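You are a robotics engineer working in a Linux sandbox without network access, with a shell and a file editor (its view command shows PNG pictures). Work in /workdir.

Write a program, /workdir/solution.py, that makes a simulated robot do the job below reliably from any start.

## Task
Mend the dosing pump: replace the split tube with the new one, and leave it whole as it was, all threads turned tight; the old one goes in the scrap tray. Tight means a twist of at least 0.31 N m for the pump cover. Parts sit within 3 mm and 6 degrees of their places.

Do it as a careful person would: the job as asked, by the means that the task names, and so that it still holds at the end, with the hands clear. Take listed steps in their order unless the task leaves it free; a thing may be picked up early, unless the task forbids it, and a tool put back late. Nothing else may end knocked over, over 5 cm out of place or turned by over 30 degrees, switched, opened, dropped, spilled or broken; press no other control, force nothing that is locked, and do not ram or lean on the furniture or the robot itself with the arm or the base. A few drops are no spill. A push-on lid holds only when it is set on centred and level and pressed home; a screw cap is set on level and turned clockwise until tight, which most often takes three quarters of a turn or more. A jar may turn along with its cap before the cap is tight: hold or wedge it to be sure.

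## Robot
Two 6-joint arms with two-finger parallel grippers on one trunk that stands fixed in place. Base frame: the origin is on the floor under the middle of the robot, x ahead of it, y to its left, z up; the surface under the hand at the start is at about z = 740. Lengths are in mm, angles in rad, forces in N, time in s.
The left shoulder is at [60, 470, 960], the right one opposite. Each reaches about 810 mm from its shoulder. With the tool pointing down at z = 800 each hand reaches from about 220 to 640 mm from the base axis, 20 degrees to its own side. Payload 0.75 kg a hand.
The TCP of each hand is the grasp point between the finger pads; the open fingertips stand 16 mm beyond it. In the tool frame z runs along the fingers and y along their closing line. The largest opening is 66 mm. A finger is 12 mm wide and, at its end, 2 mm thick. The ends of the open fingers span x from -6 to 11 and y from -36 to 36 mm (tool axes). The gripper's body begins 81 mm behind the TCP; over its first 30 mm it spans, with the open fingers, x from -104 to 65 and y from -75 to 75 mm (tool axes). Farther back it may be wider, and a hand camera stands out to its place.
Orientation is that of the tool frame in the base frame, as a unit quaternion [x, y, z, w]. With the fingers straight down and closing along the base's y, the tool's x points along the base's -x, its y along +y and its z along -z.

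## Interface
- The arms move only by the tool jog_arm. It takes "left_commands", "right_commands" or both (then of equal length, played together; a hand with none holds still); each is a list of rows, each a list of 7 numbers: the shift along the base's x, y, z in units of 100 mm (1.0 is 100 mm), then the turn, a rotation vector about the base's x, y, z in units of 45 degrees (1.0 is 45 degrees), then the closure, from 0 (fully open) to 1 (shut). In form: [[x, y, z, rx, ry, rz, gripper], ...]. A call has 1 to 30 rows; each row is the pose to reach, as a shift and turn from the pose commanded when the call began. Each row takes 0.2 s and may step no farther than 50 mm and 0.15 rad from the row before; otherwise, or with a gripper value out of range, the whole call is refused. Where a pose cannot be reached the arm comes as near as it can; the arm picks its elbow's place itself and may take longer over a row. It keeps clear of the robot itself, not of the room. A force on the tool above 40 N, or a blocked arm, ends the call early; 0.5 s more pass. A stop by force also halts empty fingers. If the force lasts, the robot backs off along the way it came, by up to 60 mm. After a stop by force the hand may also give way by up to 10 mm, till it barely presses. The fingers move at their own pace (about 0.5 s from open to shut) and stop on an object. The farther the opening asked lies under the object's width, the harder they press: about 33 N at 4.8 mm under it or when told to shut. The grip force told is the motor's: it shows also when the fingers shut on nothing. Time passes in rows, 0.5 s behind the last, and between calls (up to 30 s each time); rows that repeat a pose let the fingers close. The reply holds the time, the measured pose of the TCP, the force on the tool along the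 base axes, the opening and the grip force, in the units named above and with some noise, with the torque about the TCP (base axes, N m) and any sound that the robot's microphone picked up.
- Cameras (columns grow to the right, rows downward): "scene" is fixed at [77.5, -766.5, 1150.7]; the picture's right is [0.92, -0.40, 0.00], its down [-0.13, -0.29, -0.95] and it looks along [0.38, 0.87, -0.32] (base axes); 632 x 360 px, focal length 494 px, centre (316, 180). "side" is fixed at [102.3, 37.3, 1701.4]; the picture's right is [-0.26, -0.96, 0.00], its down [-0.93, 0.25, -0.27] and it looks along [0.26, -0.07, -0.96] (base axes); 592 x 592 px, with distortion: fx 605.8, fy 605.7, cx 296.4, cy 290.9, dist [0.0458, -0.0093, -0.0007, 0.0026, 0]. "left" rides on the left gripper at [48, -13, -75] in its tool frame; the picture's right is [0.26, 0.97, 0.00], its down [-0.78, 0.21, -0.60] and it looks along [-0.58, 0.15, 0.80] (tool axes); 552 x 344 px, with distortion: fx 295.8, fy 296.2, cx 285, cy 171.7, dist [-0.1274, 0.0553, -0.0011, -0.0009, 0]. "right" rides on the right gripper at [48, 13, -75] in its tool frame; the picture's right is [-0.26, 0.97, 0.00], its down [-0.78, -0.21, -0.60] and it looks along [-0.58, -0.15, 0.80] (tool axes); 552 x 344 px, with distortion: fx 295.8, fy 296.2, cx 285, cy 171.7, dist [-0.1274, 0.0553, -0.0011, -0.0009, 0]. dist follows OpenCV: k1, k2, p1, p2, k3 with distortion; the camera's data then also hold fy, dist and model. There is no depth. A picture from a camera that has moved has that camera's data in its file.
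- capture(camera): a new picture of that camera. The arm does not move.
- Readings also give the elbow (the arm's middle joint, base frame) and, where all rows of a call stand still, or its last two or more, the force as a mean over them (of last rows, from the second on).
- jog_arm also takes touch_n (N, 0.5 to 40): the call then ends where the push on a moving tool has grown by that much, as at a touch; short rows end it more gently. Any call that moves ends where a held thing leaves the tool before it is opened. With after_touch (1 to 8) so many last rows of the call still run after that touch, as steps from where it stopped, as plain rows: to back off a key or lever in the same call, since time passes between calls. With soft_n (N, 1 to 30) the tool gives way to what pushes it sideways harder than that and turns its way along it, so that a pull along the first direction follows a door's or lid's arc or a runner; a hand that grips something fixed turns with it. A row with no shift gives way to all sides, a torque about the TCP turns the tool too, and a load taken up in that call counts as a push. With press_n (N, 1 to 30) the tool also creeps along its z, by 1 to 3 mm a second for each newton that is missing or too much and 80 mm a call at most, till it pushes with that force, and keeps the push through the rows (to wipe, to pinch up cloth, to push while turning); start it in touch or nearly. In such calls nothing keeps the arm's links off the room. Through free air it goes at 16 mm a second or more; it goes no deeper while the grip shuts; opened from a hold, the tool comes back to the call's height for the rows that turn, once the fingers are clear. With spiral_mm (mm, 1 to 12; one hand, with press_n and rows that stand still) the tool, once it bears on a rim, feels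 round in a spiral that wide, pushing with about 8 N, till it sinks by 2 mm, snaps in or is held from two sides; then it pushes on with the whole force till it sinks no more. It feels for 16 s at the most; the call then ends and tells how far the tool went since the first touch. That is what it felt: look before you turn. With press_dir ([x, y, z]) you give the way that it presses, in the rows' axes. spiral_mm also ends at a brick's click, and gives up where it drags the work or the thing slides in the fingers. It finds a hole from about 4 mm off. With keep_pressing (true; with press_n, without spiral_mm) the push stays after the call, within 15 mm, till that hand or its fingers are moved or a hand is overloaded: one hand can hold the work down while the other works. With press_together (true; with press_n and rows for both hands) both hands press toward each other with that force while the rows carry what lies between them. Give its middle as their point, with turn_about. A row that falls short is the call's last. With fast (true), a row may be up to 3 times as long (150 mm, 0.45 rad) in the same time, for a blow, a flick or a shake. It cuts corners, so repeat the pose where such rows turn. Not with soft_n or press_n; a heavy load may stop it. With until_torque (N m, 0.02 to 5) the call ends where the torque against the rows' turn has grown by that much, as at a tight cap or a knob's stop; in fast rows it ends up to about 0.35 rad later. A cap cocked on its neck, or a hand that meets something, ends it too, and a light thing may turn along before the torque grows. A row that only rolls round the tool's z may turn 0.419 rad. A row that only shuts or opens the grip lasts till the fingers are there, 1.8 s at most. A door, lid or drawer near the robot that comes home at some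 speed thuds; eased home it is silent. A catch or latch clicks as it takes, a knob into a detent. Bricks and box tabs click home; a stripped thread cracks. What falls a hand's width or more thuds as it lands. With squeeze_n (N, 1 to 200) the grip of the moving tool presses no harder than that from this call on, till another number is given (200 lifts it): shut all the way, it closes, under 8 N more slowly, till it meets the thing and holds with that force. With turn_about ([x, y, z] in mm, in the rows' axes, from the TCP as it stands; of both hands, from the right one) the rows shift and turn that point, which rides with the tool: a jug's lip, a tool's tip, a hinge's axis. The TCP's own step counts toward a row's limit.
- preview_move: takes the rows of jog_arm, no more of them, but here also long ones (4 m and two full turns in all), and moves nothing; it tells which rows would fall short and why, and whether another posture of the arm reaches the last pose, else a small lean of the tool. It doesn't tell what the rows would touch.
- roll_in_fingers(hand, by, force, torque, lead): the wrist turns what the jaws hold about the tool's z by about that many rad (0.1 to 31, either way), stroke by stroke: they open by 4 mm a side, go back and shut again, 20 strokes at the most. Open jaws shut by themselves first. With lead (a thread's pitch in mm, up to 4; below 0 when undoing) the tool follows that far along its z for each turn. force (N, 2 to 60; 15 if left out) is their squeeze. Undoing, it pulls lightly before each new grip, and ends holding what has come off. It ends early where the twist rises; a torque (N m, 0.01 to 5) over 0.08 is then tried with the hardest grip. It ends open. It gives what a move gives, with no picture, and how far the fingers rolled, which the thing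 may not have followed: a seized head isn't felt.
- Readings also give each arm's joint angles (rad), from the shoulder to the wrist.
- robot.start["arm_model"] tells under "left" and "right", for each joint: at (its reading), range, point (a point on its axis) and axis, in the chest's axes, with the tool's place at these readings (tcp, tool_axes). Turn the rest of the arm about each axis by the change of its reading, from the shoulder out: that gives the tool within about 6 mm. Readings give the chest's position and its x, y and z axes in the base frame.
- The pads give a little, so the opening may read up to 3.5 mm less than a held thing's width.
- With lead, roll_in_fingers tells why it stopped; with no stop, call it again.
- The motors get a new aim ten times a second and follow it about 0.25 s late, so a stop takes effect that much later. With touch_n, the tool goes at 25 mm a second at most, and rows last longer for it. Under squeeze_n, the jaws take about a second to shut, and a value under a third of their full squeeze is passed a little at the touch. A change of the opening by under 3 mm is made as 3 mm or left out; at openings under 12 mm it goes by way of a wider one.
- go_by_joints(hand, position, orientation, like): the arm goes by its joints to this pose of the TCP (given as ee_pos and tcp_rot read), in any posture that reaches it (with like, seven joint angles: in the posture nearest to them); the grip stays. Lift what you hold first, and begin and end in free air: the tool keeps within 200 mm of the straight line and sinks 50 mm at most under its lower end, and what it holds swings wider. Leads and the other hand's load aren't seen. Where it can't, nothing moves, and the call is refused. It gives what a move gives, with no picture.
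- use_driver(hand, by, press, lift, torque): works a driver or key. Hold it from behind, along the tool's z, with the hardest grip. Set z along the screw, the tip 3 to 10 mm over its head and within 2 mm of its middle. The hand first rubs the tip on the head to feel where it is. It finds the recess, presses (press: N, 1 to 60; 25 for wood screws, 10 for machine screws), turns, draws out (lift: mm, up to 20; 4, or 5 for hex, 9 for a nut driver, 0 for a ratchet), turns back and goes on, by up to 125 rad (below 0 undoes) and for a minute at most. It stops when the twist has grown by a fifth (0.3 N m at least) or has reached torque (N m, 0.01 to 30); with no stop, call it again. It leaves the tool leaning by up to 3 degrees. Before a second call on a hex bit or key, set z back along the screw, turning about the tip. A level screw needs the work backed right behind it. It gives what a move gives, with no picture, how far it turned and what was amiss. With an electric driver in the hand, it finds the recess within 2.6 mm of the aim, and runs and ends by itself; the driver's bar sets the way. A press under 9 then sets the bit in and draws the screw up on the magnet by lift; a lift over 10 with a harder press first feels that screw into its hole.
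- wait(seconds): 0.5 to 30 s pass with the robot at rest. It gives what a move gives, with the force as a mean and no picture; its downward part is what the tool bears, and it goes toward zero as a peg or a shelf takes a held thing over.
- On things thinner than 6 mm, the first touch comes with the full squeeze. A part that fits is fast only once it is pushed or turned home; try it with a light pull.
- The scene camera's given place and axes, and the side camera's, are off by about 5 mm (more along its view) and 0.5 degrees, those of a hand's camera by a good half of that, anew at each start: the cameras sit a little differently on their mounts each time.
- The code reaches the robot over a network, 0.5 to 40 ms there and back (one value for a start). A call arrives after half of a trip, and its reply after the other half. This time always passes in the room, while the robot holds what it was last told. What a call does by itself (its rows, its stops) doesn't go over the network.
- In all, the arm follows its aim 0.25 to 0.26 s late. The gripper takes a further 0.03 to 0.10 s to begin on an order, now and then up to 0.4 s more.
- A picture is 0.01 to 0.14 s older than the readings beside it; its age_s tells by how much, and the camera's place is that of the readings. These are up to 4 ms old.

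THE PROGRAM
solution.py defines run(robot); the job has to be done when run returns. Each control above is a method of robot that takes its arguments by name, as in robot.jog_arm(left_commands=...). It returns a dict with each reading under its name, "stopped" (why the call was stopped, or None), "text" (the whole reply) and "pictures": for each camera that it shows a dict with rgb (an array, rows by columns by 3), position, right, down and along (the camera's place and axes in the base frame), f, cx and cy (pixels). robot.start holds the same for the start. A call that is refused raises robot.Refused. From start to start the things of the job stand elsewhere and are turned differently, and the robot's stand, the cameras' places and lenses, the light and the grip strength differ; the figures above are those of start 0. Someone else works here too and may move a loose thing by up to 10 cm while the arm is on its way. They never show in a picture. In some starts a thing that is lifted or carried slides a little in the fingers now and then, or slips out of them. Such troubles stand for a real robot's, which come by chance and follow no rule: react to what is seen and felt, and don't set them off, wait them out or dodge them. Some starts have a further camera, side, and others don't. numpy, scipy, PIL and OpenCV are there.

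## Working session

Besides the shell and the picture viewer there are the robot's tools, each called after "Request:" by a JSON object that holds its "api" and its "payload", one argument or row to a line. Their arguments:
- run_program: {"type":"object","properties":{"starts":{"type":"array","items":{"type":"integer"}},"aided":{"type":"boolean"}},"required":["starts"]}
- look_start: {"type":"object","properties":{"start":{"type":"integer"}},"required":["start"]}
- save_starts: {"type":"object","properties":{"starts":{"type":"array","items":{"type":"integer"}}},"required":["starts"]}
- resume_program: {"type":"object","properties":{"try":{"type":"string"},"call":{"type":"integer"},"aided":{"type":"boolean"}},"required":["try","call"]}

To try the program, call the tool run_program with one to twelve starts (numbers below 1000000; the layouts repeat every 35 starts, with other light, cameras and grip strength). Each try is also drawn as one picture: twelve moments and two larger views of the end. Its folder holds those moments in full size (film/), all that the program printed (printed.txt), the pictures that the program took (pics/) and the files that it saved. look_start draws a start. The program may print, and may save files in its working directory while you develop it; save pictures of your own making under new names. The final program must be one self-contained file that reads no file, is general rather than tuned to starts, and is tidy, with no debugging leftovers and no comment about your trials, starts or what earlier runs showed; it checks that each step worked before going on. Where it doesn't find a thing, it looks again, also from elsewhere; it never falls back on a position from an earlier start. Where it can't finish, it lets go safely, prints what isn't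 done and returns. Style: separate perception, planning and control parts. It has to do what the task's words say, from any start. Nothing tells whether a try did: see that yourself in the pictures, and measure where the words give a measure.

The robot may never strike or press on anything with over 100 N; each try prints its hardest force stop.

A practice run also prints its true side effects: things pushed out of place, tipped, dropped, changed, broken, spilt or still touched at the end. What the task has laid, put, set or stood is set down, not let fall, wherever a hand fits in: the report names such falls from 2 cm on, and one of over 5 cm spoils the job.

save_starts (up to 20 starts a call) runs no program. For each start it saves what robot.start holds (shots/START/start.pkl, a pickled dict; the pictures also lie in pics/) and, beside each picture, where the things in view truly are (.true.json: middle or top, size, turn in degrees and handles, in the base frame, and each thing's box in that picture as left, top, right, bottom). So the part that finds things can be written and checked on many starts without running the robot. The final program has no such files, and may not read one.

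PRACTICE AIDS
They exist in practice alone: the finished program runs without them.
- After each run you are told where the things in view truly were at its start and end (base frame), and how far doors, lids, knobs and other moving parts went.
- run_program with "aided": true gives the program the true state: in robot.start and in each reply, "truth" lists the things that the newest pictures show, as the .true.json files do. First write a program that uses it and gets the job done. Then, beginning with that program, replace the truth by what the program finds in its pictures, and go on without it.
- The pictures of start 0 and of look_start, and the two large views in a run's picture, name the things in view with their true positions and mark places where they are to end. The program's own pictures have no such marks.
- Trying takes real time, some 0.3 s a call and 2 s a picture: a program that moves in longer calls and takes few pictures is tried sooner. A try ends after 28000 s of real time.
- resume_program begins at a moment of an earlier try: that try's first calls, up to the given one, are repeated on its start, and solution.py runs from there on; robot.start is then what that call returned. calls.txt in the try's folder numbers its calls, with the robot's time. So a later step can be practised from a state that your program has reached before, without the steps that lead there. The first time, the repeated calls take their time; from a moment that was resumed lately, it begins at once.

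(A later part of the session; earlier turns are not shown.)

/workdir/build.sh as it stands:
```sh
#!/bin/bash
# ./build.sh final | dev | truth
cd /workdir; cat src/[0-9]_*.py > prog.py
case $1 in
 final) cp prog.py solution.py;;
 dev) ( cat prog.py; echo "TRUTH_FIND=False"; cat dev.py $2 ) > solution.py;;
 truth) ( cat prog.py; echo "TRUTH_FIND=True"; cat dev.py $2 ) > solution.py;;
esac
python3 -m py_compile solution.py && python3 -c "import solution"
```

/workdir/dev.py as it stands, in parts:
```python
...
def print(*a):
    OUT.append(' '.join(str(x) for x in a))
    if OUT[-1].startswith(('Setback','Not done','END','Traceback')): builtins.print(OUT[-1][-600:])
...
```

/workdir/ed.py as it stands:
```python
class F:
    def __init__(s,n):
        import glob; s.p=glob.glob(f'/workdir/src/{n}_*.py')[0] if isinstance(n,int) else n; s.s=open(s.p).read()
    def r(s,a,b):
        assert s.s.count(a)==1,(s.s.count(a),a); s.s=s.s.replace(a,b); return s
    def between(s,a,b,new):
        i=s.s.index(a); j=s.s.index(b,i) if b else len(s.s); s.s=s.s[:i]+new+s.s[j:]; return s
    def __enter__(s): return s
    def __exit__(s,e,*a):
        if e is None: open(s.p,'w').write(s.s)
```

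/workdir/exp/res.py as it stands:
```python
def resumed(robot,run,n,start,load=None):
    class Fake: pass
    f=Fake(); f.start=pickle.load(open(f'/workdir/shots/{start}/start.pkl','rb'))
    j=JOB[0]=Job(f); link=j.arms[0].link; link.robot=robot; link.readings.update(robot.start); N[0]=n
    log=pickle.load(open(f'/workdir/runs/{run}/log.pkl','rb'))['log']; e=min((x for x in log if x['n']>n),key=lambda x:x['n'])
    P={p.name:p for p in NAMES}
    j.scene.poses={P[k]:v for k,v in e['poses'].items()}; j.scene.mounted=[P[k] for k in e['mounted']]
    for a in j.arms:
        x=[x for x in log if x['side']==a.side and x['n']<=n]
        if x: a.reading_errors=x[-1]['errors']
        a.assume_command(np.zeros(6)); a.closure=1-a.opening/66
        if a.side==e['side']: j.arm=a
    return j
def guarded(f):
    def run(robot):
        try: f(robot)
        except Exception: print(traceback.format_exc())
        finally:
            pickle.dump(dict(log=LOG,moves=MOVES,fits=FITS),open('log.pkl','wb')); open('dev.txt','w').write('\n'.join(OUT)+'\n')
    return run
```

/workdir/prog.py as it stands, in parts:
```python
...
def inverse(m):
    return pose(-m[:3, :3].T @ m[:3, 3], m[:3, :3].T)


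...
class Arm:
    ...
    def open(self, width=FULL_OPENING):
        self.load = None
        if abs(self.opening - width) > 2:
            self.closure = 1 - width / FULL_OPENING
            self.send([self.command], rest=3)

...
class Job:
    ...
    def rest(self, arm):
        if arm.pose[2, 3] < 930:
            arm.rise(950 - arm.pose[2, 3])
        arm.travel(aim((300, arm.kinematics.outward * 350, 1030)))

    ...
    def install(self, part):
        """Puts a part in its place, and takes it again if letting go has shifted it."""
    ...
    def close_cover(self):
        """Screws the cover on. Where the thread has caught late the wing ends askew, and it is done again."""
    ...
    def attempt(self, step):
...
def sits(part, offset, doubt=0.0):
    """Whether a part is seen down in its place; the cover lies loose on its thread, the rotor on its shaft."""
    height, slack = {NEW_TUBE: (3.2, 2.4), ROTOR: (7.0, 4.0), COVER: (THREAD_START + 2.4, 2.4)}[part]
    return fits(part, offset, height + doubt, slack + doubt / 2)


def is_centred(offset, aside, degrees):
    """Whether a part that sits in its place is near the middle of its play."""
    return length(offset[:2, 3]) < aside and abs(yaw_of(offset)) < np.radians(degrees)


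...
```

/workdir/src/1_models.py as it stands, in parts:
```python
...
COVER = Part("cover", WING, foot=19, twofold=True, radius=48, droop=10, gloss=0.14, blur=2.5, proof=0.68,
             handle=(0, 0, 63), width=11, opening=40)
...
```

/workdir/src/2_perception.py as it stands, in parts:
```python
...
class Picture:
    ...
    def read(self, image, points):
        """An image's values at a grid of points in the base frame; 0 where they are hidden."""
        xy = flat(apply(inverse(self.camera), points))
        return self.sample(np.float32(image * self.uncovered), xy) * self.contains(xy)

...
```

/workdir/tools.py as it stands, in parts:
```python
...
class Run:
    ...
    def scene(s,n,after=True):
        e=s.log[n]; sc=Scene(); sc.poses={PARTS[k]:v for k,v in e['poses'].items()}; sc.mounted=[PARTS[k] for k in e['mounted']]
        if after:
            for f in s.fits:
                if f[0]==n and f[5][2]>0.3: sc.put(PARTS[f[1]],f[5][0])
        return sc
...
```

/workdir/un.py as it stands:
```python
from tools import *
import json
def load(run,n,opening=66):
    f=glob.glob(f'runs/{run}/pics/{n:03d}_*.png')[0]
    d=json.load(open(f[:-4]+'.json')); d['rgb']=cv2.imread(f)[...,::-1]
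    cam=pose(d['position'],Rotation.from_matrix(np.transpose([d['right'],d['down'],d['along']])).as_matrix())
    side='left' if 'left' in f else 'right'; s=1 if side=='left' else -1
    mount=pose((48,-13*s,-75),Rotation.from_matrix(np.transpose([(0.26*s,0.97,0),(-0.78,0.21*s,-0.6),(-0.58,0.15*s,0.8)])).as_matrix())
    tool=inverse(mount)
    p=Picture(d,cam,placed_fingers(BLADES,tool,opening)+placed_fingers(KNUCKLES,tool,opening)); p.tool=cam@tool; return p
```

```bash
cd /workdir && cut -c1-210 runs/081_start230/dev.txt | sed -n 1,175p
```

```text
   anywhere4 pump T(383.9 -97.3 807|t0 y-95)
   fit4 pump 0.68/297 c0.54 (391.5 -100.9 807.5|-0.4 -3.9 -97.3) T(383.9 -97.3 807|t0 y-95)
   level left [ 0. -8. -2. 56. 49.  0.]
   anywhere7 pump T(383.9 -97.3 807|t0 y-95)
   fit7 pump 0.35/386 c0.47 NOT SEEN T(383.9 -97.3 807|t0 y-95)
   anywhere9 pump 0.69/343 c0.59 (376.4 -95.9 803.7|3.9 2.1 -102.1) T(383.9 -97.3 807|t0 y-95)
   fit9 pump 0.71/348 c0.59 0.69/343 c0.59 (376.4 -95.9 803.7|3.9 2.1 -102.0) T(383.9 -97.3 807|t0 y-95)
   fit11 pump 0.75/390 c0.68 (385.8 -96.5 808.9|3.8 2.0 -103.1) T(383.9 -97.3 807|t0 y-95)
   level right [  0.  -5.  -3. -75.  31.   0.]
   fit13 pack 1.00/82 c0.90 1.00/82 c0.90 (554.2 -549.6 898.3|0.2 1.3 83.3) T(564 -505 905|t0 y-90)
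   fit15 pack 1.00/75 c0.82 1.00/75 c0.81 (548.6 -558.6 900.2|-0.2 0.9 83.0) T(564 -505 905|t0 y-90)
   anywhere17 cover 1.00/46 c0.91 (293.2 -442.8 719.0|0.0 0.0 89.5) 1.00/46 c0.91 (293.5 -444.4 715.8|-0.6 1.0 89.2) T(305 -420 720.5|t0 y-84)
   fit17 cover 0.18/44 c0.30 0.23/44 c0.32 1.00/46 c0.91 (293.2 -442.8 719.0|0.0 0.0 89.5) T(305 -420 720.5|t0 y-84)
   plan rotor right (0.0 0.0 37.0|0.0 0.0 18.0)  [353, 492]
   anywhere20 pump 0.69/693 c0.55 (386.7 -110.2 812.2|-0.7 0.4 -101.8) T(383.9 -97.3 807|t0 y-95)
   fit20 pump 0.69/692 c0.55 0.69/693 c0.55 (386.7 -110.2 812.2|-0.7 0.4 -101.8) T(383.9 -97.3 807|t0 y-95)
   level right [  0.   2.   2. -72.   5.   0.]
   plan rotor right (0.0 0.0 37.0|0.0 0.0 18.0)  [353, 497]
   fit24 overturned rotor 0.74/130 c0.75 0.83/133 c0.78 0.77/132 c0.76 (422.7 -446.8 740.9|-0.3 -1.6 28.9) T(428 -434 740|t180 y35)
Setback: the rotor lies upside down.
   plan overturned rotor right (0.0 0.0 40.0|0.0 0.0 0.0)  [357]
   fit35 overturned rotor 0.94/158 c0.76 0.92/158 c0.75 (426.5 -448.2 741.3|0.0 0.0 28.3) T(428 -434 740|t180 y35)
   settle 1 tol 2.0 [-0.1 -0.8  1.9] 0.2
   fit38 overturned rotor 0.90/202 c0.58 (426.0 -445.0 740.4|0.0 0.1 28.5) T(428 -434 740|t180 y35)
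   settle 1 tol 2.0 [0.2 1.2 0.3] 0.2
   settle 4 tol 1.0 [1.4 0.7 0.9] 0.4
[44] close_on r (425.9 -445.6 779.8|0.2 0.0 28.5) s367 F -4 -1 3 M 0.04 0.14 0.0 tw-0.00 w 16.2
   fit45 overturned rotor 0.83/199 c0.50 (426.6 -445.0 740.3|0.2 0.1 28.6) T(429 -434 740|t180 y35)
   carry [ 426 -446  780] [ 426 -446  853] [ 404 -238  853] [ 404 -238  883] [ 402 -222  883] [ 402 -222  896] [386 -94 896] [386 -94 915] [384 -82 915] [384 -82 962] [370  -4 962] [ 370   -4 1011]
   plan rotor left (0.0 0.0 37.0|0.0 0.0 -18.0)  [385]
   fit58 rotor 0.08/135 c0.32 0.10/126 c0.20 0.83/141 c0.67 (338.6 6.3 1016.5|-90.0 -0.7 83.9) T(359 33 990|t90 y-2)
   settle 3 tol 2.0 [-0.9  0.1 -2.5] 0.4
   fit63 rotor 0.76/139 c0.64 (339.9 4.9 1016.8|-90.0 -0.6 83.8) T(359 33 990|t90 y-2)
   settle 1 tol 2.0 [-1.9 -0.6  2. ] 0.5
   settle 4 tol 1.0 [0.1 0.3 0.9] 0.2
[69] close_on l (340.0 42.2 1014.5|-90.0 -0.5 65.6) s364 F -1 1 2 M 0.1 0.06 0.18 tw0.06 w 20.3
   spot [282. 174.] room 57
   carry [ 339   42 1014] [339  42 906] [330  37 906] [330  37 879] [325  40 879] [325  40 854] [316  54 854] [316  54 830] [282 172 830] [282 172 827]
   fit83 rotor 0.84/147 c0.76 (283.4 169.6 792.3|2.1 -0.1 -72.7) T(294 169 791|t1 y-70)
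[86] STOP stopped in row 6 (left hand): the force on the tool changed 
[86] lower l (281.4 172.2 777.4|-2.4 -0.4 -90.0) s364 F 0 0 0 M -0.1 -0.11 0.1 tw0.10 w 20.4
   plan rotor left (0.0 0.0 37.0|9.3 -28.5 -162.0) half [470, 576]
   anywhere94 pump 0.82/617 c0.59 (367.6 -98.7 808.1|1.4 -0.0 -98.2) T(383.9 -97.3 807|t0 y-95)
   fit94 pump 0.34/603 c0.33 0.82/617 c0.59 (367.6 -98.7 808.1|1.4 -0.0 -98.2) T(383.9 -97.3 807|t0 y-95)
   level left [ 0. -2. -0. 70. 20.  0.]
   plan rotor left (0.0 0.0 37.0|9.3 -28.5 -162.0)  [470, 562]
   fit99 overturned rotor NOT SEEN T(293 174 740|t0 y-70)
   fit99 rotor 0.93/134 c0.83 0.93/134 c0.83 (281.3 167.2 741.4|-0.0 0.0 108.6) T(293 174 740|t0 y-70)
   settle 3 tol 2.0 [ 0.2  1.4 -0.3] 0.4
   fit104 rotor 0.88/139 c0.65 (282.1 167.0 741.0|-0.0 0.0 108.6) T(293 174 740|t0 y-70)
   settle 1 tol 2.0 [ 1.8 -0.2  1.5] 0.1
   settle 2 tol 1.0 [ 0.6 -0.2  0. ] 0.2
[108] close_on l (281.9 167.3 777.9|24.3 17.8 -53.7) s475 F -6 7 2 M -0.05 -0.01 0.15 tw0.12 w 20.0
   carry [282 167 778] [282 167 826] [326  25 826] [326  25 875] [329  16 875] [329  16 902] [ 369 -107  902] [ 369 -107  892]
[116] rel rotor (3.7 1.5 49.6|1.6 -3.7 0.7) T(3 2 49|t1 y-180) 0.88 0.99 F 0 0 3
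   settle 2 tol 1.5 [ 0.5  1.8 -2.6] 0.4
[119] rel rotor (1.5 -0.1 37.8|0.3 -1.1 -0.1) T(2 1 37|t3 y179) 0.87 0.92 F 4 -7 -2
   settle 4 tol 0.7 [ 1.3 -2.2  5.7] 0.6
[124] rel rotor (-1.2 -1.1 17.8|-0.0 -0.7 -0.3) T(-1 -1 16|t4 y179) 0.83 0.82 F -5 8 -2
   settle 4 tol 0.7 [ 1.6 -0.3  2. ] 0.4
[129] rel rotor (-0.3 -1.7 21.2|-0.2 -0.2 -0.1) T(-0 -1 20|t5 y179) 0.82 0.83 F 6 -8 -1
   settle 4 tol 0.7 [ 0.7 -0.6  1.3] 0.5
[134] rel rotor (-0.7 -0.8 21.8|-0.1 -0.0 -0.1) T(-0 0 21|t5 y179) 0.86 0.81 F 2 -3 2
[136] press l (369.8 -109.5 847.2|-23.9 -3.9 100.2) s584 F -9 15 10 M 0.21 0.19 0.17 tw0.22 w 20.2
[137] rel rotor (0.1 0.2 4.0|-0.4 -0.6 0.7) T(1 1 3|t5 y-180) 0.86 0.75 F -9 15 10
[137] press l (369.8 -109.5 847.2|-23.9 -3.9 100.2) s584 F -9 15 10 M 0.21 0.19 0.17 tw0.22 w 20.2
[142] press l (371.0 -114.7 844.0|-25.4 -4.9 99.8) s583 F -2 6 21 M 0.44 0.37 -0.03 tw0.10 w 18.2
   fit147 rotor 0.15/68 c0.32 NOT SEEN T(385 -98 809|t4 y85)
   fit147 rotor 0.29/63 c0.40 0.11/72 c0.23 0.45/60 c0.56 NOT SEEN T(385 -98 809|t4 y85)
[147] rel rotor (11.7 4.3 -2.6|1.7 -2.5 0.1) T(1 0 2|t4 y-180) 0.15 0.29 0.11 0.45 0.78 0.73 0.76 0.15 0.19 0.03 0.03 0.03 0.03 0.11 0.86 F 9 -17 3
   fit149 rotor 0.29/112 c0.19 NOT SEEN T(378 -87 809|t4 y84)
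   fit149 rotor 0.31/58 c0.34 0.25/69 c0.22 0.29/66 c0.21 NOT SEEN T(378 -87 809|t4 y84)
   fit149 pump 0.12/538 c0.10 0.18/487 c0.12 NOT SEEN T(377.9 -86.6 807|t0 y-96)
Setback: the pump is not where it was.
[153] lower l (363.7 -107.5 841.1|-26.5 -4.8 98.7) s569 F 6 -13 4 M -0.67 -0.3 0.06 tw-0.03 w 16.0
   plan rotor right (0.0 0.0 37.0|0.0 0.0 18.0)  [487, 483]
   anywhere160 pump 0.54/571 c0.44 (382.7 -97.2 806.8|0.6 -0.1 -102.5) T(376.9 -85.6 807|t0 y-96)
   fit160 pump 0.55/574 c0.44 0.54/571 c0.44 (382.7 -97.2 806.8|0.6 -0.1 -102.5) T(376.9 -85.6 807|t0 y-96)
   level right [  0.   2.   2. -76.  14.   0.]
   plan rotor right (0.0 0.0 37.0|6.2 -19.0 -162.0)  [532, 544]
   fit165 overturned rotor NOT SEEN T(377 -87 808|t5 y84)
   anywhere165 rotor 0.93/122 c0.83 (388.0 -99.4 811.4|5.3 -2.7 77.5) 0.93/121 c0.83 (388.0 -99.4 811.4|5.2 -2.6 77.8) T(377 -87 808|t5 y84)
   fit165 rotor 0.17/101 c0.43 0.09/105 c0.40 0.92/123 c0.83 (387.3 -100.5 812.4|0.0 -0.0 -102.3) T(377 -87 808|t5 y84)
   plan rotor right (0.0 0.0 37.0|0.0 0.0 18.0)  [501, 497]
   fit170 overturned rotor NOT SEEN T(377 -87 808|t5 y84)
   fit170 rotor 0.79/92 c0.78 0.96/111 c0.82 (381.1 -96.2 811.3|6.4 1.8 -101.2) T(377 -87 808|t5 y84)
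   settle 2 tol 2.0 [1.4 1.4 1. ] 0.5
   fit174 rotor 0.92/133 c0.81 (382.5 -96.4 809.6|6.4 1.9 -101.2) T(377 -87 808|t5 y84)
   settle 1 tol 2.0 [-0.2  0.6 -0.8] 0.3
   settle 1 tol 1.0 [-0.4  0.3 -0.4] 0.4
[177] close_on r (384.1 -100.8 846.6|6.2 1.8 -83.4) s486 F 2 0 4 M -0.13 0.1 0.11 tw0.09 w 20.4
[178] rel rotor (-1.4 -0.2 2.9|-3.1 6.2 0.1) T(1 1 1|t6 y-180) 0.90 0.58 F 2 0 4
   carry [ 384 -101  847] [ 384 -101  898] [383 -98 898] [383 -98 892]
[182] rel rotor (-0.4 -1.9 46.2|0.5 -2.5 0.3) T(-0 -1 46|t2 y-180) 0.90 0.65 F -2 -2 2
   settle 1 tol 1.5 [-1.   0.9  1.5] 0.4
[184] rel rotor (1.5 1.9 34.0|0.3 -1.6 -0.0) T(2 2 33|t1 y-180) 0.78 0.65 F 10 11 -2
   settle 2 tol 0.7 [ 0.3 -0.4 -0. ] 0.3
[187] rel rotor (-1.0 -0.8 22.4|-1.0 2.1 -0.2) T(1 -1 22|t2 y-180) 0.88 0.62 F 4 5 -4
   settle 1 tol 0.7 [-0.5  0.4 -0.9] 0.3
[189] rel rotor (-0.2 0.1 24.2|-0.1 1.3 0.2) T(1 0 24|t0 y-180) 0.75 0.64 F -8 -9 -1
[191] press r (384.1 -98.0 849.0|0.0 -0.3 -83.6) s500 F 2 3 13 M -0.14 0.21 -0.11 tw-0.11 w 20.3
[192] rel rotor (-0.4 0.3 4.4|-0.1 -0.0 0.0) T(0 1 3|t1 y-180) 0.92 0.59 F 2 3 13
[192] press r (384.1 -98.0 849.0|0.0 -0.3 -83.6) s500 F 2 3 13 M -0.14 0.21 -0.11 tw-0.11 w 20.3
[195] press r (383.7 -97.2 844.8|0.5 -0.8 -83.2) s497 F -3 -5 22 M -0.34 0.59 0.05 tw0.05 w 20.3
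[199] rel rotor (0.1 0.2 1.1|-0.1 1.1 1.1) T(0 0 0|t0 y-180) 0.81 0.56 F -5 -5 3
   anywhere204 pump 0.67/511 c0.51 (381.7 -97.8 807.5|-0.3 0.0 -102.7) T(377.9 -85.6 807|t0 y-96)
   fit204 overturned rotor NOT SEEN T(377 -86 807|t0 y84)
[204] rel rotor (0.5 -0.4 0.9|-0.1 0.4 0.0) T(1 -1 0|t0 y-180) 0.68 0.67 0.31 0.00 0.00 0.00 0.00 0.00 0.00 0.00 0.00 0.00 0.00 0.00 0.00 0.00 0.00 0.00 0.00 0.00 0.00 0.00 0.00 0.00 0.00 0.00 0.00 0.00 0.00 0.
   fit205 new tube 0.79/144 c0.29 (384.2 -98.1 808.7|-0.4 -0.0 -103.4) T(378.9 -86.3 807|t0 y-97)
   plan cover right (0.0 0.0 63.0|0.0 25.0 0.0)  [259, 430]
   fit208 pump 0.88/602 c0.60 (377.1 -95.6 806.4|0.2 2.8 -101.9) T(377.9 -85.6 807|t0 y-96)
   level right [   0.    2.    1. -111.  -18.    0.]
   plan cover right (0.0 0.0 63.0|0.0 25.0 0.0)  [259, 438]
   anywhere212 cover 1.00/89 c0.79 (319.2 -431.7 720.6|0.0 -0.1 92.3) 1.00/89 c0.82 (321.2 -432.0 721.7|-0.1 -2.4 92.2) T(305 -420 720.5|t0 y-84)
   fit212 cover 0.00/90 c0.01 0.00/90 c0.01 1.00/89 c0.79 (319.2 -431.7 720.6|0.0 -0.1 92.3) T(305 -420 720.5|t0 y-84)
   plan cover right (0.0 0.0 63.0|0.0 25.0 0.0)  [283, 438]
   fit216 cover 1.00/89 c0.98 1.00/88 c0.98 (317.8 -430.5 720.6|-0.0 -0.0 91.8) T(305 -420 720.5|t0 y-84)
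   settle 2 tol 2.0 [ 0.7  1.1 -0.8] 0.4
   fit220 cover 1.00/128 c0.97 (314.0 -428.7 720.6|-0.0 -0.0 92.1) T(305 -420 720.5|t0 y-84)
   settle 1 tol 2.0 [ 0.5 -0.5  1.6] 0.5
   settle 4 tol 1.0 [0.8 0.8 1.3] 0.6
[226] close_on r (313.3 -429.2 782.5|-25.5 -0.6 91.3) s281 F -5 -4 5 M 0.19 -0.11 0.04 tw-0.01 w 11.3
   carry [ 313 -429  782] [ 313 -429  852] [ 327 -375  852] [ 327 -375  868] [ 360 -234  868] [ 360 -234  927] [392 -96 927] [392 -96 917]
[227] STOP stopped in row 5 (right hand): the held thing left the tool; the commanded pose is now the measured one
Setback: the cover slipped out of the fingers.
   plan cover right (0.0 0.0 63.0|0.0 25.0 0.0)  [288, 438]
   fit234 pump 0.90/611 c0.55 (392.2 -97.7 807.0|-0.4 0.2 -101.8) T(377.9 -85.6 807|t0 y-96)
   level right [   0.    3.    1. -107.  -27.    0.]
   plan cover right (0.0 0.0 63.0|0.0 25.0 0.0)  [288, 439]
   anywhere238 cover 1.00/62 c0.91 (329.1 -426.2 722.1|-0.0 -0.0 92.6) 1.00/61 c0.91 (333.2 -432.8 724.1|-6.4 -3.9 91.8) T(310 -413 720.5|t0 y-83)
   fit238 cover 0.71/73 c0.70 0.36/87 c0.34 1.00/62 c0.91 (329.1 -426.2 722.1|-0.0 -0.0 92.6) T(310 -413 720.5|t0 y-83)
   plan cover right (0.0 0.0 63.0|0.0 25.0 0.0)  [294, 439]
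   fit242 cover 1.00/87 c0.98 1.00/87 c0.98 (323.4 -421.6 719.1|-0.0 -0.0 93.0) T(310 -413 720.5|t0 y-83)
   settle 1 tol 2.0 [1.8 0.5 1.6] 0.5
   fit245 cover 0.09/130 c0.46 1.00/130 c0.97 1.00/131 c0.97 (318.5 -420.0 719.4|-0.0 -0.0 93.2) T(310 -413 720.5|t0 y-83)
   settle 1 tol 2.0 [-0.2 -1.8  0.8] 0.6
   settle 4 tol 1.0 [0.8 0.8 1.8] 0.4
[251] close_on r (317.7 -420.9 780.6|-25.4 -1.0 93.0) s287 F -5 -3 5 M 0.19 -0.23 -0.03 tw-0.13 w 11.4
   carry [ 318 -421  781] [ 318 -421  850] [ 328 -377  850] [ 328 -377  867] [ 362 -230  867] [ 362 -230  926] [394 -95 926] [394 -95 917]
[259] rel cover (-6.1 0.6 48.4|-0.0 0.7 -0.0) T(-7 0 50|t3 y-180) 1.00 1.00 0.62 F 1 1 4
   settle 1 tol 1.5 [ 0.9 -1.1  1.1] 0.3
[261] rel cover (-1.6 -1.4 33.9|0.0 0.4 -0.1) T(-2 -1 34|t3 y179) 0.99 0.99 0.64 F 0 1 5
   settle 3 tol 0.7 [-0.5  0.4  0.4] 0.2
[265] rel cover (0.8 0.9 9.4|0.1 0.2 -3.4) T(0 1 10|t2 y176) 0.98 0.98 0.63 F 1 3 -5
   settle 4 tol 0.7 [ 0.4 -0.6 -1. ] 0.1
[270] rel cover (-0.5 -0.6 10.7|-0.1 0.0 -3.4) T(-1 -1 12|t2 y176) 0.97 0.98 0.65 F 5 5 -4
[271] press r (393.5 -91.3 876.1|24.8 -6.9 -105.5) s438 F 1 1 8 M -0.36 0.14 -0.05 tw-0.06 w 11.0
[272] rel cover (-2.9 0.0 5.8|-0.4 -0.1 -4.4) T(-3 1 6|t1 y176) 0.99 0.99 0.68 F 1 1 8
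   settle 4 tol 0.7 [-1.2 -0.5 -0.9] 0.5
[277] rel cover (-1.0 1.2 9.6|0.3 0.4 -3.0) T(-2 1 10|t2 y177) 0.95 0.97 0.72 F -4 -4 0
   settle 4 tol 0.7 [-0.1 -0.  -0.3] 0.2
[282] rel cover (-0.5 0.0 10.4|-0.0 0.2 -3.4) T(-1 0 12|t2 y176) 0.96 0.95 0.72 F 2 1 3
[283] press r (392.3 -94.2 874.0|25.3 -6.8 -105.0) s434 F -1 -1 11 M -0.06 0.14 0.11 tw0.05 w 11.0
[284] rel cover (0.3 -0.5 3.5|-0.3 -0.1 -3.4) T(-1 0 4|t0 y176) 0.96 0.97 0.72 F -1 -1 11
[291] rel cover (0.3 -0.3 3.7|0.0 0.0 -27.5) T(-1 0 4|t0 y152) 0.79 1.00 F 1 1 -5
   anywhere294 pump 0.72/569 c0.44 (401.5 -97.6 807.1|0.2 -2.7 -102.2) T(377.9 -85.6 807|t0 y-96)
   fit294 pump 0.69/564 c0.43 0.72/569 c0.44 (401.6 -97.6 807.1|0.2 -2.7 -102.2) T(377.9 -85.6 807|t0 y-96)
   level right [  0.   1.   1. -73.  10.   0.]
   fit294 cover 1.00/86 c0.95 (386.1 -98.5 811.1|-0.0 0.0 -130.2) T(378 -85 810.5|t0 y56)
[295] roll r (367.2 -112.5 941.4|1.8 2.6 45.7) s506 F -5 -5 -1 M -0.08 0.08 0.06 tw0.05 w 66.0
   settle 3 tol 2.0 [-1.3  0.2  1.8] 0.1
   fit300 cover 0.98/121 c0.96 (385.0 -96.3 811.4|-0.0 0.0 -130.4) T(378 -85 810.5|t0 y56)
   settle 1 tol 2.0 [ 0.9 -0.2 -1.8] 0.2
   settle 4 tol 1.0 [ 0.3 -0.1  1.5] 0.2
[306] close_on r (384.9 -96.0 873.0|0.3 -0.1 49.7) s507 F 8 9 1 M -0.07 0.16 0.01 tw0.01 w 11.0
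[309] press r (384.9 -95.9 872.9|0.8 -0.4 49.8) s505 F 4 5 9 M -0.56 0.3 0.0 tw-0.00 w 11.0
[311] roll r (384.9 -95.9 871.0|0.4 -0.7 -119.7) s505 F -7 -8 2 M 0.02 -0.25 0.19 tw0.19 w 11.0
   fit318 pump 0.78/569 c0.41 (386.6 -97.8 808.0|0.3 -0.5 -102.4) T(377.9 -84.6 807|t0 y-96)
   level right [  0.   2.   2. -70.  18.   0.]
   fit318 cover 1.00/85 c0.96 (384.3 -99.1 808.8|-0.0 0.0 60.4) T(378 -85 808.5|t0 y-113)
[319] roll r (372.5 -118.4 939.7|-0.8 0.2 55.1) s505 F 6 7 -1 M -0.04 -0.08 0.09 tw0.09 w 66.0
   settle 1 tol 2.0 [ 0.1 -0.9  0.7] 0.2
   fit322 cover 1.00/122 c0.96 (382.5 -97.6 808.7|-0.0 0.0 60.3) T(378 -85 808.5|t0 y-113)
   settle 1 tol 2.0 [-1.1 -0.9  0.1] 0.2
   settle 1 tol 1.0 [0.2 0.1 1.4] 0.3
```

View /workdir/runs/081_start230/film.png

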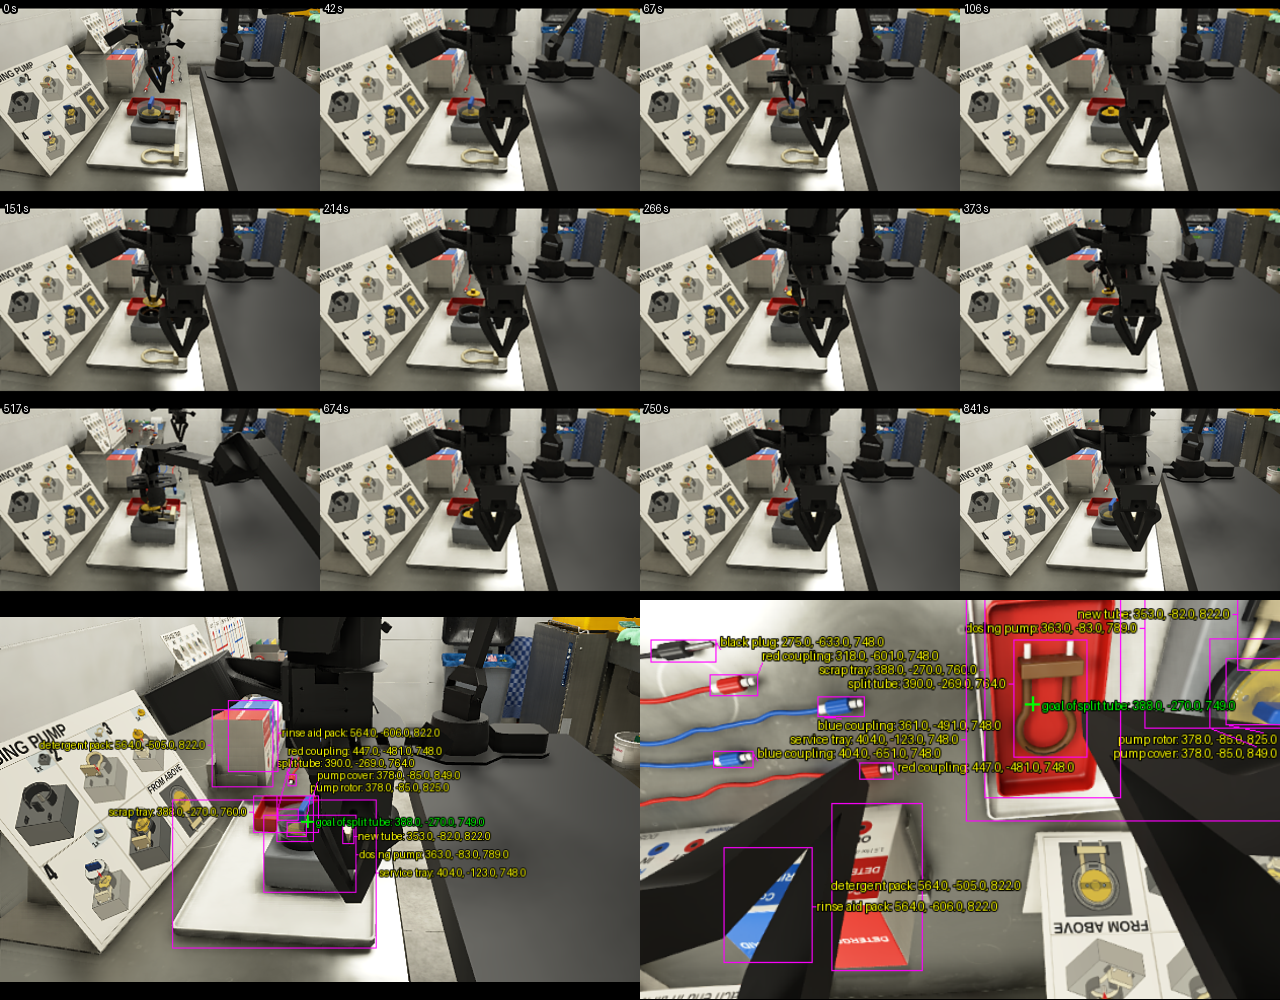

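```bash
cd /workdir && PYTHONPATH=. python3 - <<'EOF'
from ed import F
with F(5) as f:
    f.r("            if is_centred(offset, 1.3, 2.0):\n                return","            if is_centred(offset, 1.3, 2.0) or not sits(part, offset, doubt=3):\n                return")
EOF
grep -n "^\[6[2-6][0-9]\]\|Setback\|fit6[2-6]" runs/078_start221/dev.txt | cut -c1-200 | head -60; sed -n 625,660p runs/078_start221/calls.txt | tr '\n' ';'; ls shots | tr '\n' ' '
```

```text
46:Setback: the cover is not where it was.
344:[622] STOP stopped in row 5 (right hand): the force on the tool changed
345:[622] lower r (293.1 -332.8 781.1|-0.6 0.6 89.8) s274 F 2 0 0 M -0.07 -0.15 0.05 tw0.05 w 11.1
347:   fit630 pump 0.79/582 c0.59 (368.3 2.9 806.9|0.2 -0.2 -86.0) T(367 5 807|t0 y-86)
350:   fit634 cover 1.00/88 c0.77 1.00/86 c0.79 (303.0 -332.7 719.9|0.0 0.0 -90.4) T(307 -330 720.5|t0 y-90)
352:   fit638 cover 0.94/117 c0.75 (302.2 -331.9 720.1|0.0 0.0 -90.3) T(307 -330 720.5|t0 y-90)
355:[641] close_on r (302.1 -332.2 781.0|-0.2 0.2 -90.1) s280 F -4 -3 2 M -0.05 -0.01 0.07 tw0.07 w 10.7
357:   fit647 cover 0.32/113 c0.26 0.35/106 c0.27 NOT SEEN T(368 -17 846.5|t72 y-85)
358:[647] rel cover (1.2 -0.3 42.4|-0.3 -0.4 -0.4) T(22 -1 40|t72 y1) 0.32 0.35 0.77 F -9 -16 -3
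360:   fit652 cover 0.31/139 c0.26 0.37/131 c0.25 NOT SEEN T(365 -17 841.5|t81 y-80)
361:[652] rel cover (-0.3 -4.1 33.7|-0.6 -1.0 0.4) T(22 -3 34|t81 y6) 0.31 0.37 0.81 F -5 -8 -1
363:   fit657 cover 0.24/123 c0.13 0.28/117 c0.15 NOT SEEN T(363 -19 837.5|t94 y84)
364:[657] rel cover (0.9 -4.5 24.5|-0.2 -0.2 -6.4) T(24 -6 30|t94 y170) 0.24 0.28 0.76 F -6 -9 1
366:   fit662 cover 0.26/124 c0.14 0.28/121 c0.14 NOT SEEN T(363 -20 837.5|t95 y78)
367:[662] rel cover (2.3 -4.5 23.9|-0.8 -0.9 -6.8) T(25 -7 30|t95 y164) 0.26 0.28 0.78 F -8 -8 4
369:   fit666 cover 0.31/133 c0.17 0.30/144 c0.17 NOT SEEN T(364 -19 837.5|t94 y79)
370:[666] rel cover (1.0 -3.0 24.0|-0.7 -0.5 -6.8) T(24 -6 30|t94 y165) 0.31 0.30 0.80 F -9 -10 4
371:[667] STOP stopped in row 3 (right hand): the force on the tool passed its limit at 42 N (the readings are from after the stop); the commanded pose is now the measured one
372:[669] press r (365.6 2.4 892.1|0.5 -0.5 -92.7) s575 F 4 6 7 M -0.29 0.14 0.0 tw0.00 w 10.7
425:Setback: the cover does not go into its place.
471:Setback: the right hand met something.
625 986.5 s jog_arm;626 988.5 s jog_arm;627 994.3 s jog_arm;628 995.4 s jog_arm;629 996.7 s jog_arm;630 996.7 s capture;631 998.1 s jog_arm;632 1001.5 s jog_arm;633 1003.3 s jog_arm;634 1003.3 s capture;635 1004.9 s jog_arm;636 1006.2 s jog_arm;637 1007.4 s jog_arm;638 1007.4 s capture;639 1008.6 s jog_arm;640 1009.8 s jog_arm;641 1011.5 s jog_arm;642 1012.9 s jog_arm;643 1015.2 s jog_arm;644 1016.8 s jog_arm;645 1018.9 s jog_arm;646 1020.1 s jog_arm;647 1020.1 s capture;648 1021.5 s jog_arm;649 1022.7 s jog_arm;650 1023.6 s jog_arm;651 1024.5 s jog_arm;652 1024.6 s capture;653 1026.2 s jog_arm;654 1027.1 s jog_arm;655 1028.1 s jog_arm;656 1029.0 s jog_arm;657 1029.0 s capture;658 1030.5 s jog_arm;659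 1031.4 s jog_arm;660 1032.3 s jog_arm;0 1 10 11 113 118 12 13 14 15 16 168 17 18 19 199 2 20 209 21 211 215 22 221 224 225 228 23 230 231 234 24 25 26 27 28 29 3 30 31 32 33 34 35 36 37 38 39 4 5 6 7 8 9 
```

```bash
cd /workdir && cat > exp/z2.py <<'EOF'
exec(open('/workdir/exp/res.py').read())
@guarded
def run(robot):
    j=resumed(robot,'078_start221',646,221); a=j.arm
    a.load=COVER; a.closure=1.0; a.load_pose=inverse(a.pose)@j.scene.poses[COVER]; j.wound=0.0
    j.spots[COVER,a]=np.array([293.,-332.])
    def first():
        if a.load: j.install(COVER)
        j.close_cover()
    builtins.print(j.attempt(first))
    j.rest(j.arm)
EOF
./build.sh dev exp/z2.py
```

```text
(no output)
```

Request:
{"api": "resume_program", "payload": {
  "try": "078_start221",
  "call": 646,
  "aided": true
}}

```text
start 221: the program ran to its end; ended at 1057 s after 23 calls; force stops 0; side effects: none; picture: runs/082_start221/film.png
truly, at the start (base frame, mm): dosing pump middle [351.0, 2.0, 789.0], turned -86.0 degrees; new tube middle [324.0, 123.0, 760.0], turned -88.0 degrees; pump rotor middle [366.0, 4.0, 825.0], turned -86.0 degrees; pump cover middle [366.0, 4.0, 849.0], turned -86.0 degrees; split tube middle [339.0, 2.0, 822.0], turned -86.0 degrees; scrap tray top [391.0, -183.0, 749.0], turned -88.0 degrees; scrap tray middle [391.0, -183.0, 760.0], turned -88.0 degrees; service tray middle [396.0, -35.0, 748.0], turned -88.0 degrees; blue coupling middle [361.0, -391.0, 748.0], turned 0.0 degrees; red coupling middle [447.0, -381.0, 748.0], turned 0.0 degrees; detergent pack middle [564.0, -404.0, 822.0], turned -90.0 degrees; red coupling middle [318.0, -501.0, 748.0], turned 0.0 degrees; pump leaflet middle [716.0, 111.0, 873.0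], turned -103.0 degrees; rinse aid pack middle [564.0, -505.0, 822.0], turned -90.0 degrees; blue coupling middle [404.0, -551.0, 748.0], turned 0.0 degrees
truly, at the end (base frame, mm): dosing pump middle [352.0, 4.0, 789.0], turned -86.0 degrees; new tube middle [319.0, 114.0, 760.0], turned -98.0 degrees; pump rotor middle [368.0, 6.0, 825.0], turned -85.0 degrees; pump cover middle [371.0, 132.0, 774.0], turned -71.0 degrees; split tube middle [341.0, 4.0, 822.0], turned -85.0 degrees; scrap tray top [392.0, -182.0, 749.0], turned -88.0 degrees; blue coupling middle [361.0, -391.0, 748.0], turned 0.0 degrees; red coupling middle [447.0, -381.0, 748.0], turned 0.0 degrees; red coupling middle [318.0, -501.0, 748.0], turned 0.0 degrees; scrap tray middle [392.0, -182.0, 760.0], turned -88.0 degrees; detergent pack middle [564.0, -404.0, 822.0], turned -90.0 degrees; black plug middle [275.0, -533.0, 748.0], turned 180.0 degrees; blue coupling middle [404.0, -551.0, 748.0], turned 0.0 degrees; rinse aid pack middle [564.0, -505.0, 822.0], turned -90.0 degrees; blue hose middle [362.0, -625.0, 744.0]; red hose middle [447.0, -615.0, 744.0]
Setback: the pump is not where it was.
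Setback: no hand can move the cover.
Setback: no hand can move the cover.
Setback: no hand can move the cover.
Setback: no hand can move the cover.
Setback: no hand can move the cover.
False
```

```bash
cd /workdir && cut -c1-200 runs/082_start221/dev.txt | head -70
```

```text
   carry [367   1 910] [367   1 977] [370  21 977] [ 370   21 1105] [ 371   33 1105] [ 371   33 1042] [ 407  339 1042] [ 407  339 1045]
[652] TEXT ['right hand out of reach, approached as far as the arm can: row 14 (row 14: joint 2 at its end (1 is at the shoulder); short by 20.0 mm and 0.035 rad)']
[653] TEXT ['right hand out of reach, approached as far as the arm can: row 3 (row 3: joint 2 at its end (1 is at the shoulder); short by 24.0 mm and 0.105 rad)']
   fit654 cover 0.00/21 c0.00 0.00/21 c0.00 NOT SEEN T(366 167 758.5|t66 y-119)
   fit654 cover 0.00/0 c0.00 0.00/0 c0.00 0.00/0 c0.00 NOT SEEN T(366 167 758.5|t66 y-119)
   fit654 pump 0.00/0 c0.00 0.00/0 c0.00 NOT SEEN T(367 6 807|t0 y-86)
Setback: the pump is not where it was.
[661] lower r (344.6 170.7 817.6|27.5 -13.1 -79.8) s600 F -4 -11 7 M 0.27 -0.42 0.12 tw0.24 w 10.7
[662] TEXT ['right hand out of reach, approached as far as the arm can: row 1 (row 1: the arm is stretched; short by 0.0 mm and 0.052 rad)']
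Setback: no hand can move the cover.
Setback: no hand can move the cover.
Setback: no hand can move the cover.
Setback: no hand can move the cover.
Setback: no hand can move the cover.
```

```bash
cd /workdir && sed -i 's/a.load_pose=inverse(a.pose)@j.scene.poses\[COVER\]/a.load_pose=inverse(a.pose)@j.scene.poses[PUMP]@lifted(42); j.scene.poses[SCRAP_TRAY]=upright((392,-182,745),np.radians(-88))/' exp/z2.py && ./build.sh dev exp/z2.py
```

```text
(no output)
```

Request:
{"api": "resume_program", "payload": {
  "try": "078_start221",
  "call": 646,
  "aided": true
}}

```text
start 221: the program ran to its end; ended at 1197 s after 109 calls; force stops 0; side effects: none; picture: runs/083_start221/film.png
truly, at the start (base frame, mm): dosing pump middle [351.0, 2.0, 789.0], turned -86.0 degrees; new tube middle [324.0, 123.0, 760.0], turned -88.0 degrees; pump rotor middle [366.0, 4.0, 825.0], turned -86.0 degrees; pump cover middle [366.0, 4.0, 849.0], turned -86.0 degrees; split tube middle [339.0, 2.0, 822.0], turned -86.0 degrees; scrap tray top [391.0, -183.0, 749.0], turned -88.0 degrees; scrap tray middle [391.0, -183.0, 760.0], turned -88.0 degrees; service tray middle [396.0, -35.0, 748.0], turned -88.0 degrees; blue coupling middle [361.0, -391.0, 748.0], turned 0.0 degrees; red coupling middle [447.0, -381.0, 748.0], turned 0.0 degrees; detergent pack middle [564.0, -404.0, 822.0], turned -90.0 degrees; red coupling middle [318.0, -501.0, 748.0], turned 0.0 degrees; pump leaflet middle [716.0, 111.0, 873.0], turned -103.0 degrees; rinse aid pack middle [564.0, -505.0, 822.0], turned -90.0 degrees; blue coupling middle [404.0, -551.0, 748.0], turned 0.0 degrees
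truly, at the end (base frame, mm): dosing pump middle [352.0, 3.0, 789.0], turned -88.0 degrees; new tube middle [325.0, 125.0, 760.0], turned -88.0 degrees; pump rotor middle [368.0, 4.0, 825.0], turned -88.0 degrees; pump cover middle [367.0, 3.0, 850.0], turned -87.0 degrees; split tube middle [341.0, 2.0, 822.0], turned -87.0 degrees; scrap tray top [392.0, -181.0, 749.0], turned -88.0 degrees; blue coupling middle [361.0, -391.0, 748.0], turned 0.0 degrees; red coupling middle [447.0, -381.0, 748.0], turned 0.0 degrees; red coupling middle [318.0, -501.0, 748.0], turned 0.0 degrees; scrap tray middle [392.0, -181.0, 760.0], turned -88.0 degrees; detergent pack middle [564.0, -404.0, 822.0], turned -90.0 degrees; black plug middle [275.0, -533.0, 748.0], turned 180.0 degrees; blue coupling middle [404.0, -551.0, 748.0], turned 0.0 degrees; rinse aid pack middle [564.0, -505.0, 822.0], turned -90.0 degrees; blue hose middle [362.0, -625.0, 744.0]; red hose middle [447.0, -615.0, 744.0]
Setback: the cover swung round in the fingers.
True
```

```bash
cd /workdir && cut -c1-200 runs/083_start221/dev.txt | head -70
```

```text
   carry [367   1 910] [367   1 913] [367   1 913] [367   1 916]
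   fit648 cover 0.38/123 c0.27 0.32/126 c0.37 NOT SEEN T(369 -15 853.5|t72 y-85)
[648] rel cover (59.5 0.6 88.2|-1.7 -79.3 -0.5) T(20 1 46|t72 y1) 0.38 0.32 0.89 0.83 0.61 0.46 0.50 0.35 0.32 0.16 0.10 0.06 0.08 0.51 0.99 0.78 F -10 -16 -3
   carry [368   4 917] [368   4 927] [355 -59 927] [355 -59 900] [ 346 -100  900] [ 346 -100  872] [ 294 -321  872] [ 294 -321  856]
   fit656 cover 0.73/79 c0.61 0.75/79 c0.60 (291.2 -303.2 795.1|29.8 0.1 90.1) T(296 -323 782.5|t23 y89)
[659] STOP stopped in row 5 (right hand): the force on the tool changed
[659] lower r (294.0 -318.0 810.2|-48.8 0.2 90.2) s383 F 1 4 0 M -0.07 -0.07 -0.02 tw-0.07 w 10.7
Setback: the cover swung round in the fingers.
   plan cover right (0.0 0.0 63.0|0.0 25.0 0.0)  [266, 507]
   fit667 pump 0.89/521 c0.61 (366.2 2.1 806.3|-0.3 0.1 -85.8) T(367 5 807|t0 y-86)
   level right [  0.   0.   1. -24.  23.   0.]
   plan cover right (0.0 0.0 63.0|0.0 25.0 0.0)  [266, 508]
   anywhere671 cover 1.00/75 c0.79 (296.7 -316.1 721.4|-0.0 -0.0 85.4) 1.00/73 c0.82 (297.7 -329.1 728.6|-10.5 -1.4 84.7) T(301 -312 720.5|t0 y85)
   fit671 cover 0.87/79 c0.73 0.86/81 c0.70 1.00/75 c0.79 (296.8 -316.0 721.3|-0.0 -0.0 85.5) T(301 -312 720.5|t0 y85)
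   plan cover right (0.0 0.0 63.0|0.0 10.0 0.0)  [305, 547]
   fit675 cover 1.00/86 c0.94 0.88/90 c0.85 (296.7 -317.6 725.5|-0.0 -0.0 85.3) T(301 -312 720.5|t0 y85)
   settle 1 tol 2.0 [-0.6  0.5  1.1] 0.3
   fit678 cover 0.90/122 c0.87 (296.3 -314.8 725.5|-0.0 -0.0 85.4) T(301 -312 720.5|t0 y85)
   settle 1 tol 2.0 [0.4 0.  0.3] 0.5
   settle 1 tol 1.0 [0.5 0.6 0.7] 0.4
[681] close_on r (296.1 -315.5 787.4|-10.1 0.8 85.6) s305 F 0 3 4 M -0.2 0.09 -0.07 tw-0.06 w 10.7
   carry [ 296 -316  787] [ 296 -316  853] [ 334 -144  853] [ 334 -144  919] [367   5 919] [367   5 917]
[686] rel cover (0.1 -0.0 46.4|0.2 -0.1 -0.0) T(-1 1 46|t0 y-0) 1.00 1.00 0.47 F -8 -13 -2
   settle 2 tol 1.5 [ 0.8 -1.1 -0.1] 0.3
[689] rel cover (-1.4 -0.6 35.3|-0.0 0.1 0.2) T(-2 0 34|t0 y1) 0.99 1.00 0.51 F 8 12 0
   settle 4 tol 0.7 [-0.2  0.6 -0.2] 0.2
[694] rel cover (1.0 0.7 10.3|0.0 -0.1 -3.5) T(0 1 10|t0 y-3) 0.96 1.00 0.58 F -6 -10 -1
   settle 4 tol 0.7 [-0.3 -0.1 -0.6] 0.2
[699] rel cover (-0.4 0.1 10.4|0.1 0.2 -3.5) T(-1 1 10|t0 y-3) 0.97 1.00 0.55 F 8 13 -2
[700] press r (366.7 5.4 877.9|10.2 -0.1 -89.3) s548 F -2 -2 6 M 0.06 -0.02 -0.14 tw-0.13 w 10.7
[701] rel cover (0.2 -0.5 4.6|0.0 0.1 -3.4) T(-1 -1 4|t0 y-3) 0.96 1.00 0.56 F -2 -2 6
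[709] rel cover (0.5 -0.5 3.8|0.0 0.0 -26.6) T(0 0 4|t0 y-26) 0.74 0.99 F -7 -12 -3
   anywhere712 pump 0.67/552 c0.48 (367.2 2.6 806.7|-0.2 0.1 -85.8) T(368 6 807|t0 y-86)
   fit712 pump 0.68/546 c0.49 0.67/552 c0.48 (367.2 2.6 806.7|-0.2 0.1 -85.8) T(368 6 807|t0 y-86)
   level right [  0.   0.   1. -24.  20.   0.]
   fit712 cover 1.00/83 c0.98 (367.6 3.8 810.6|-0.0 -0.0 -112.5) T(368 6 810.5|t0 y-112)
[713] roll r (357.0 -20.9 937.4|-0.8 -0.1 62.6) s569 F -2 -2 -3 M 0.02 -0.07 0.12 tw0.12 w 65.9
   settle 1 tol 2.0 [-0.4  1.  -0. ] 0.7
   fit716 cover 1.00/118 c0.96 (367.3 3.6 810.7|-0.0 -0.0 -112.5) T(368 6 810.5|t0 y-112)
   settle 1 tol 2.0 [-1.  -0.2 -0.5] 0.2
   settle 1 tol 1.0 [-0.3 -0.7  0.4] 0.4
[719] close_on r (367.4 4.6 872.5|-0.2 0.3 67.5) s577 F 5 7 6 M -0.1 0.13 0.09 tw0.09 w 10.7
[720] press r (367.5 4.6 872.5|-0.1 0.1 67.5) s576 F 6 9 10 M -0.51 0.25 0.06 tw0.06 w 10.7
[722] roll r (367.1 4.1 870.3|0.4 -0.2 -111.5) s574 F -1 -4 6 M 0.12 -0.11 0.19 tw0.19 w 10.7
   anywhere730 pump 0.67/539 c0.49 (368.0 4.1 806.8|0.0 0.1 -85.9) T(368 6 807|t0 y-86)
   fit730 pump 0.68/542 c0.49 0.67/539 c0.49 (368.0 4.1 806.8|0.0 0.1 -85.9) T(368 6 807|t0 y-86)
   level right [  0.   0.   1. -25.  20.   0.]
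   fit730 cover 1.00/82 c0.98 (367.9 4.1 808.7|-0.0 -0.0 68.6) T(368 6 808.5|t0 y69)
[731] roll r (357.6 -18.8 936.9|-0.3 0.0 63.4) s569 F 3 6 -2 M 0.08 -0.08 0.11 tw0.11 w 65.9
   settle 1 tol 2.0 [-0.9 -0.5 -2.1] 0.6
   fit734 cover 1.00/119 c0.96 (367.6 3.6 808.9|-0.0 -0.0 68.7) T(368 6 808.5|t0 y69)
   settle 1 tol 2.0 [0.1 0.5 3.6] 0.2
   settle 4 tol 1.0 [0.7 0.7 2. ] 0.3
[740] close_on r (367.1 2.7 870.2|-0.1 0.2 68.8) s575 F 6 9 0 M 0.01 -0.05 0.1 tw0.10 w 10.7
[743] STOP stopped in row 10 (right hand): the torque grew by the amount asked; the commanded pose is now the measured one
[743] roll r (367.0 3.0 868.3|0.2 -0.3 -88.6) s573 F -4 -7 0 M 0.14 0.01 -0.11 tw-0.11 w 11.1
[744] roll r (367.0 3.0 868.3|0.2 -0.3 -88.6) s573 F -4 -7 0 M 0.14 0.03 0.25 tw0.25 w 11.1
[745] roll r (367.0 3.2 868.3|0.2 -0.3 -88.6) s573 F 5 5 1 M -0.12 0.04 0.6 tw0.60 w 11.1
[746] rel cover (1.6 -1.3 0.4|0.3 0.0 -1.2) T(1 -0 0|t0 y1) 0.98 0.98 0.49 F 5 5 1
   anywhere753 pump 0.65/548 c0.30 (368.9 2.4 806.7|0.4 -0.3 -88.1) T(367 3.5 807|t0 y-88)
   fit753 pump 0.64/554 c0.30 0.65/548 c0.30 (368.9 2.4 806.7|0.4 -0.3 -88.1) T(367 3.5 807|t0 y-88)
   level right [  0.  -0.   1. -25.  29.   0.]
   fit753 cover 1.00/85 c0.87 (366.8 -0.4 806.9|0.0 -0.0 -87.1) T(367 3 807.5|t0 y-87)
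```

```bash
cd /workdir && ./build.sh final && awk 'length>120{print FILENAME": "FNR}' solution.py; python3 -m pyflakes solution.py 2>&1 | head; python3 un.py 2>&1 | tail -5; wc -l solution.py; cp solution.py final_v7.py
```

```text
python3.13: No module named pyflakes
1880 solution.py
```

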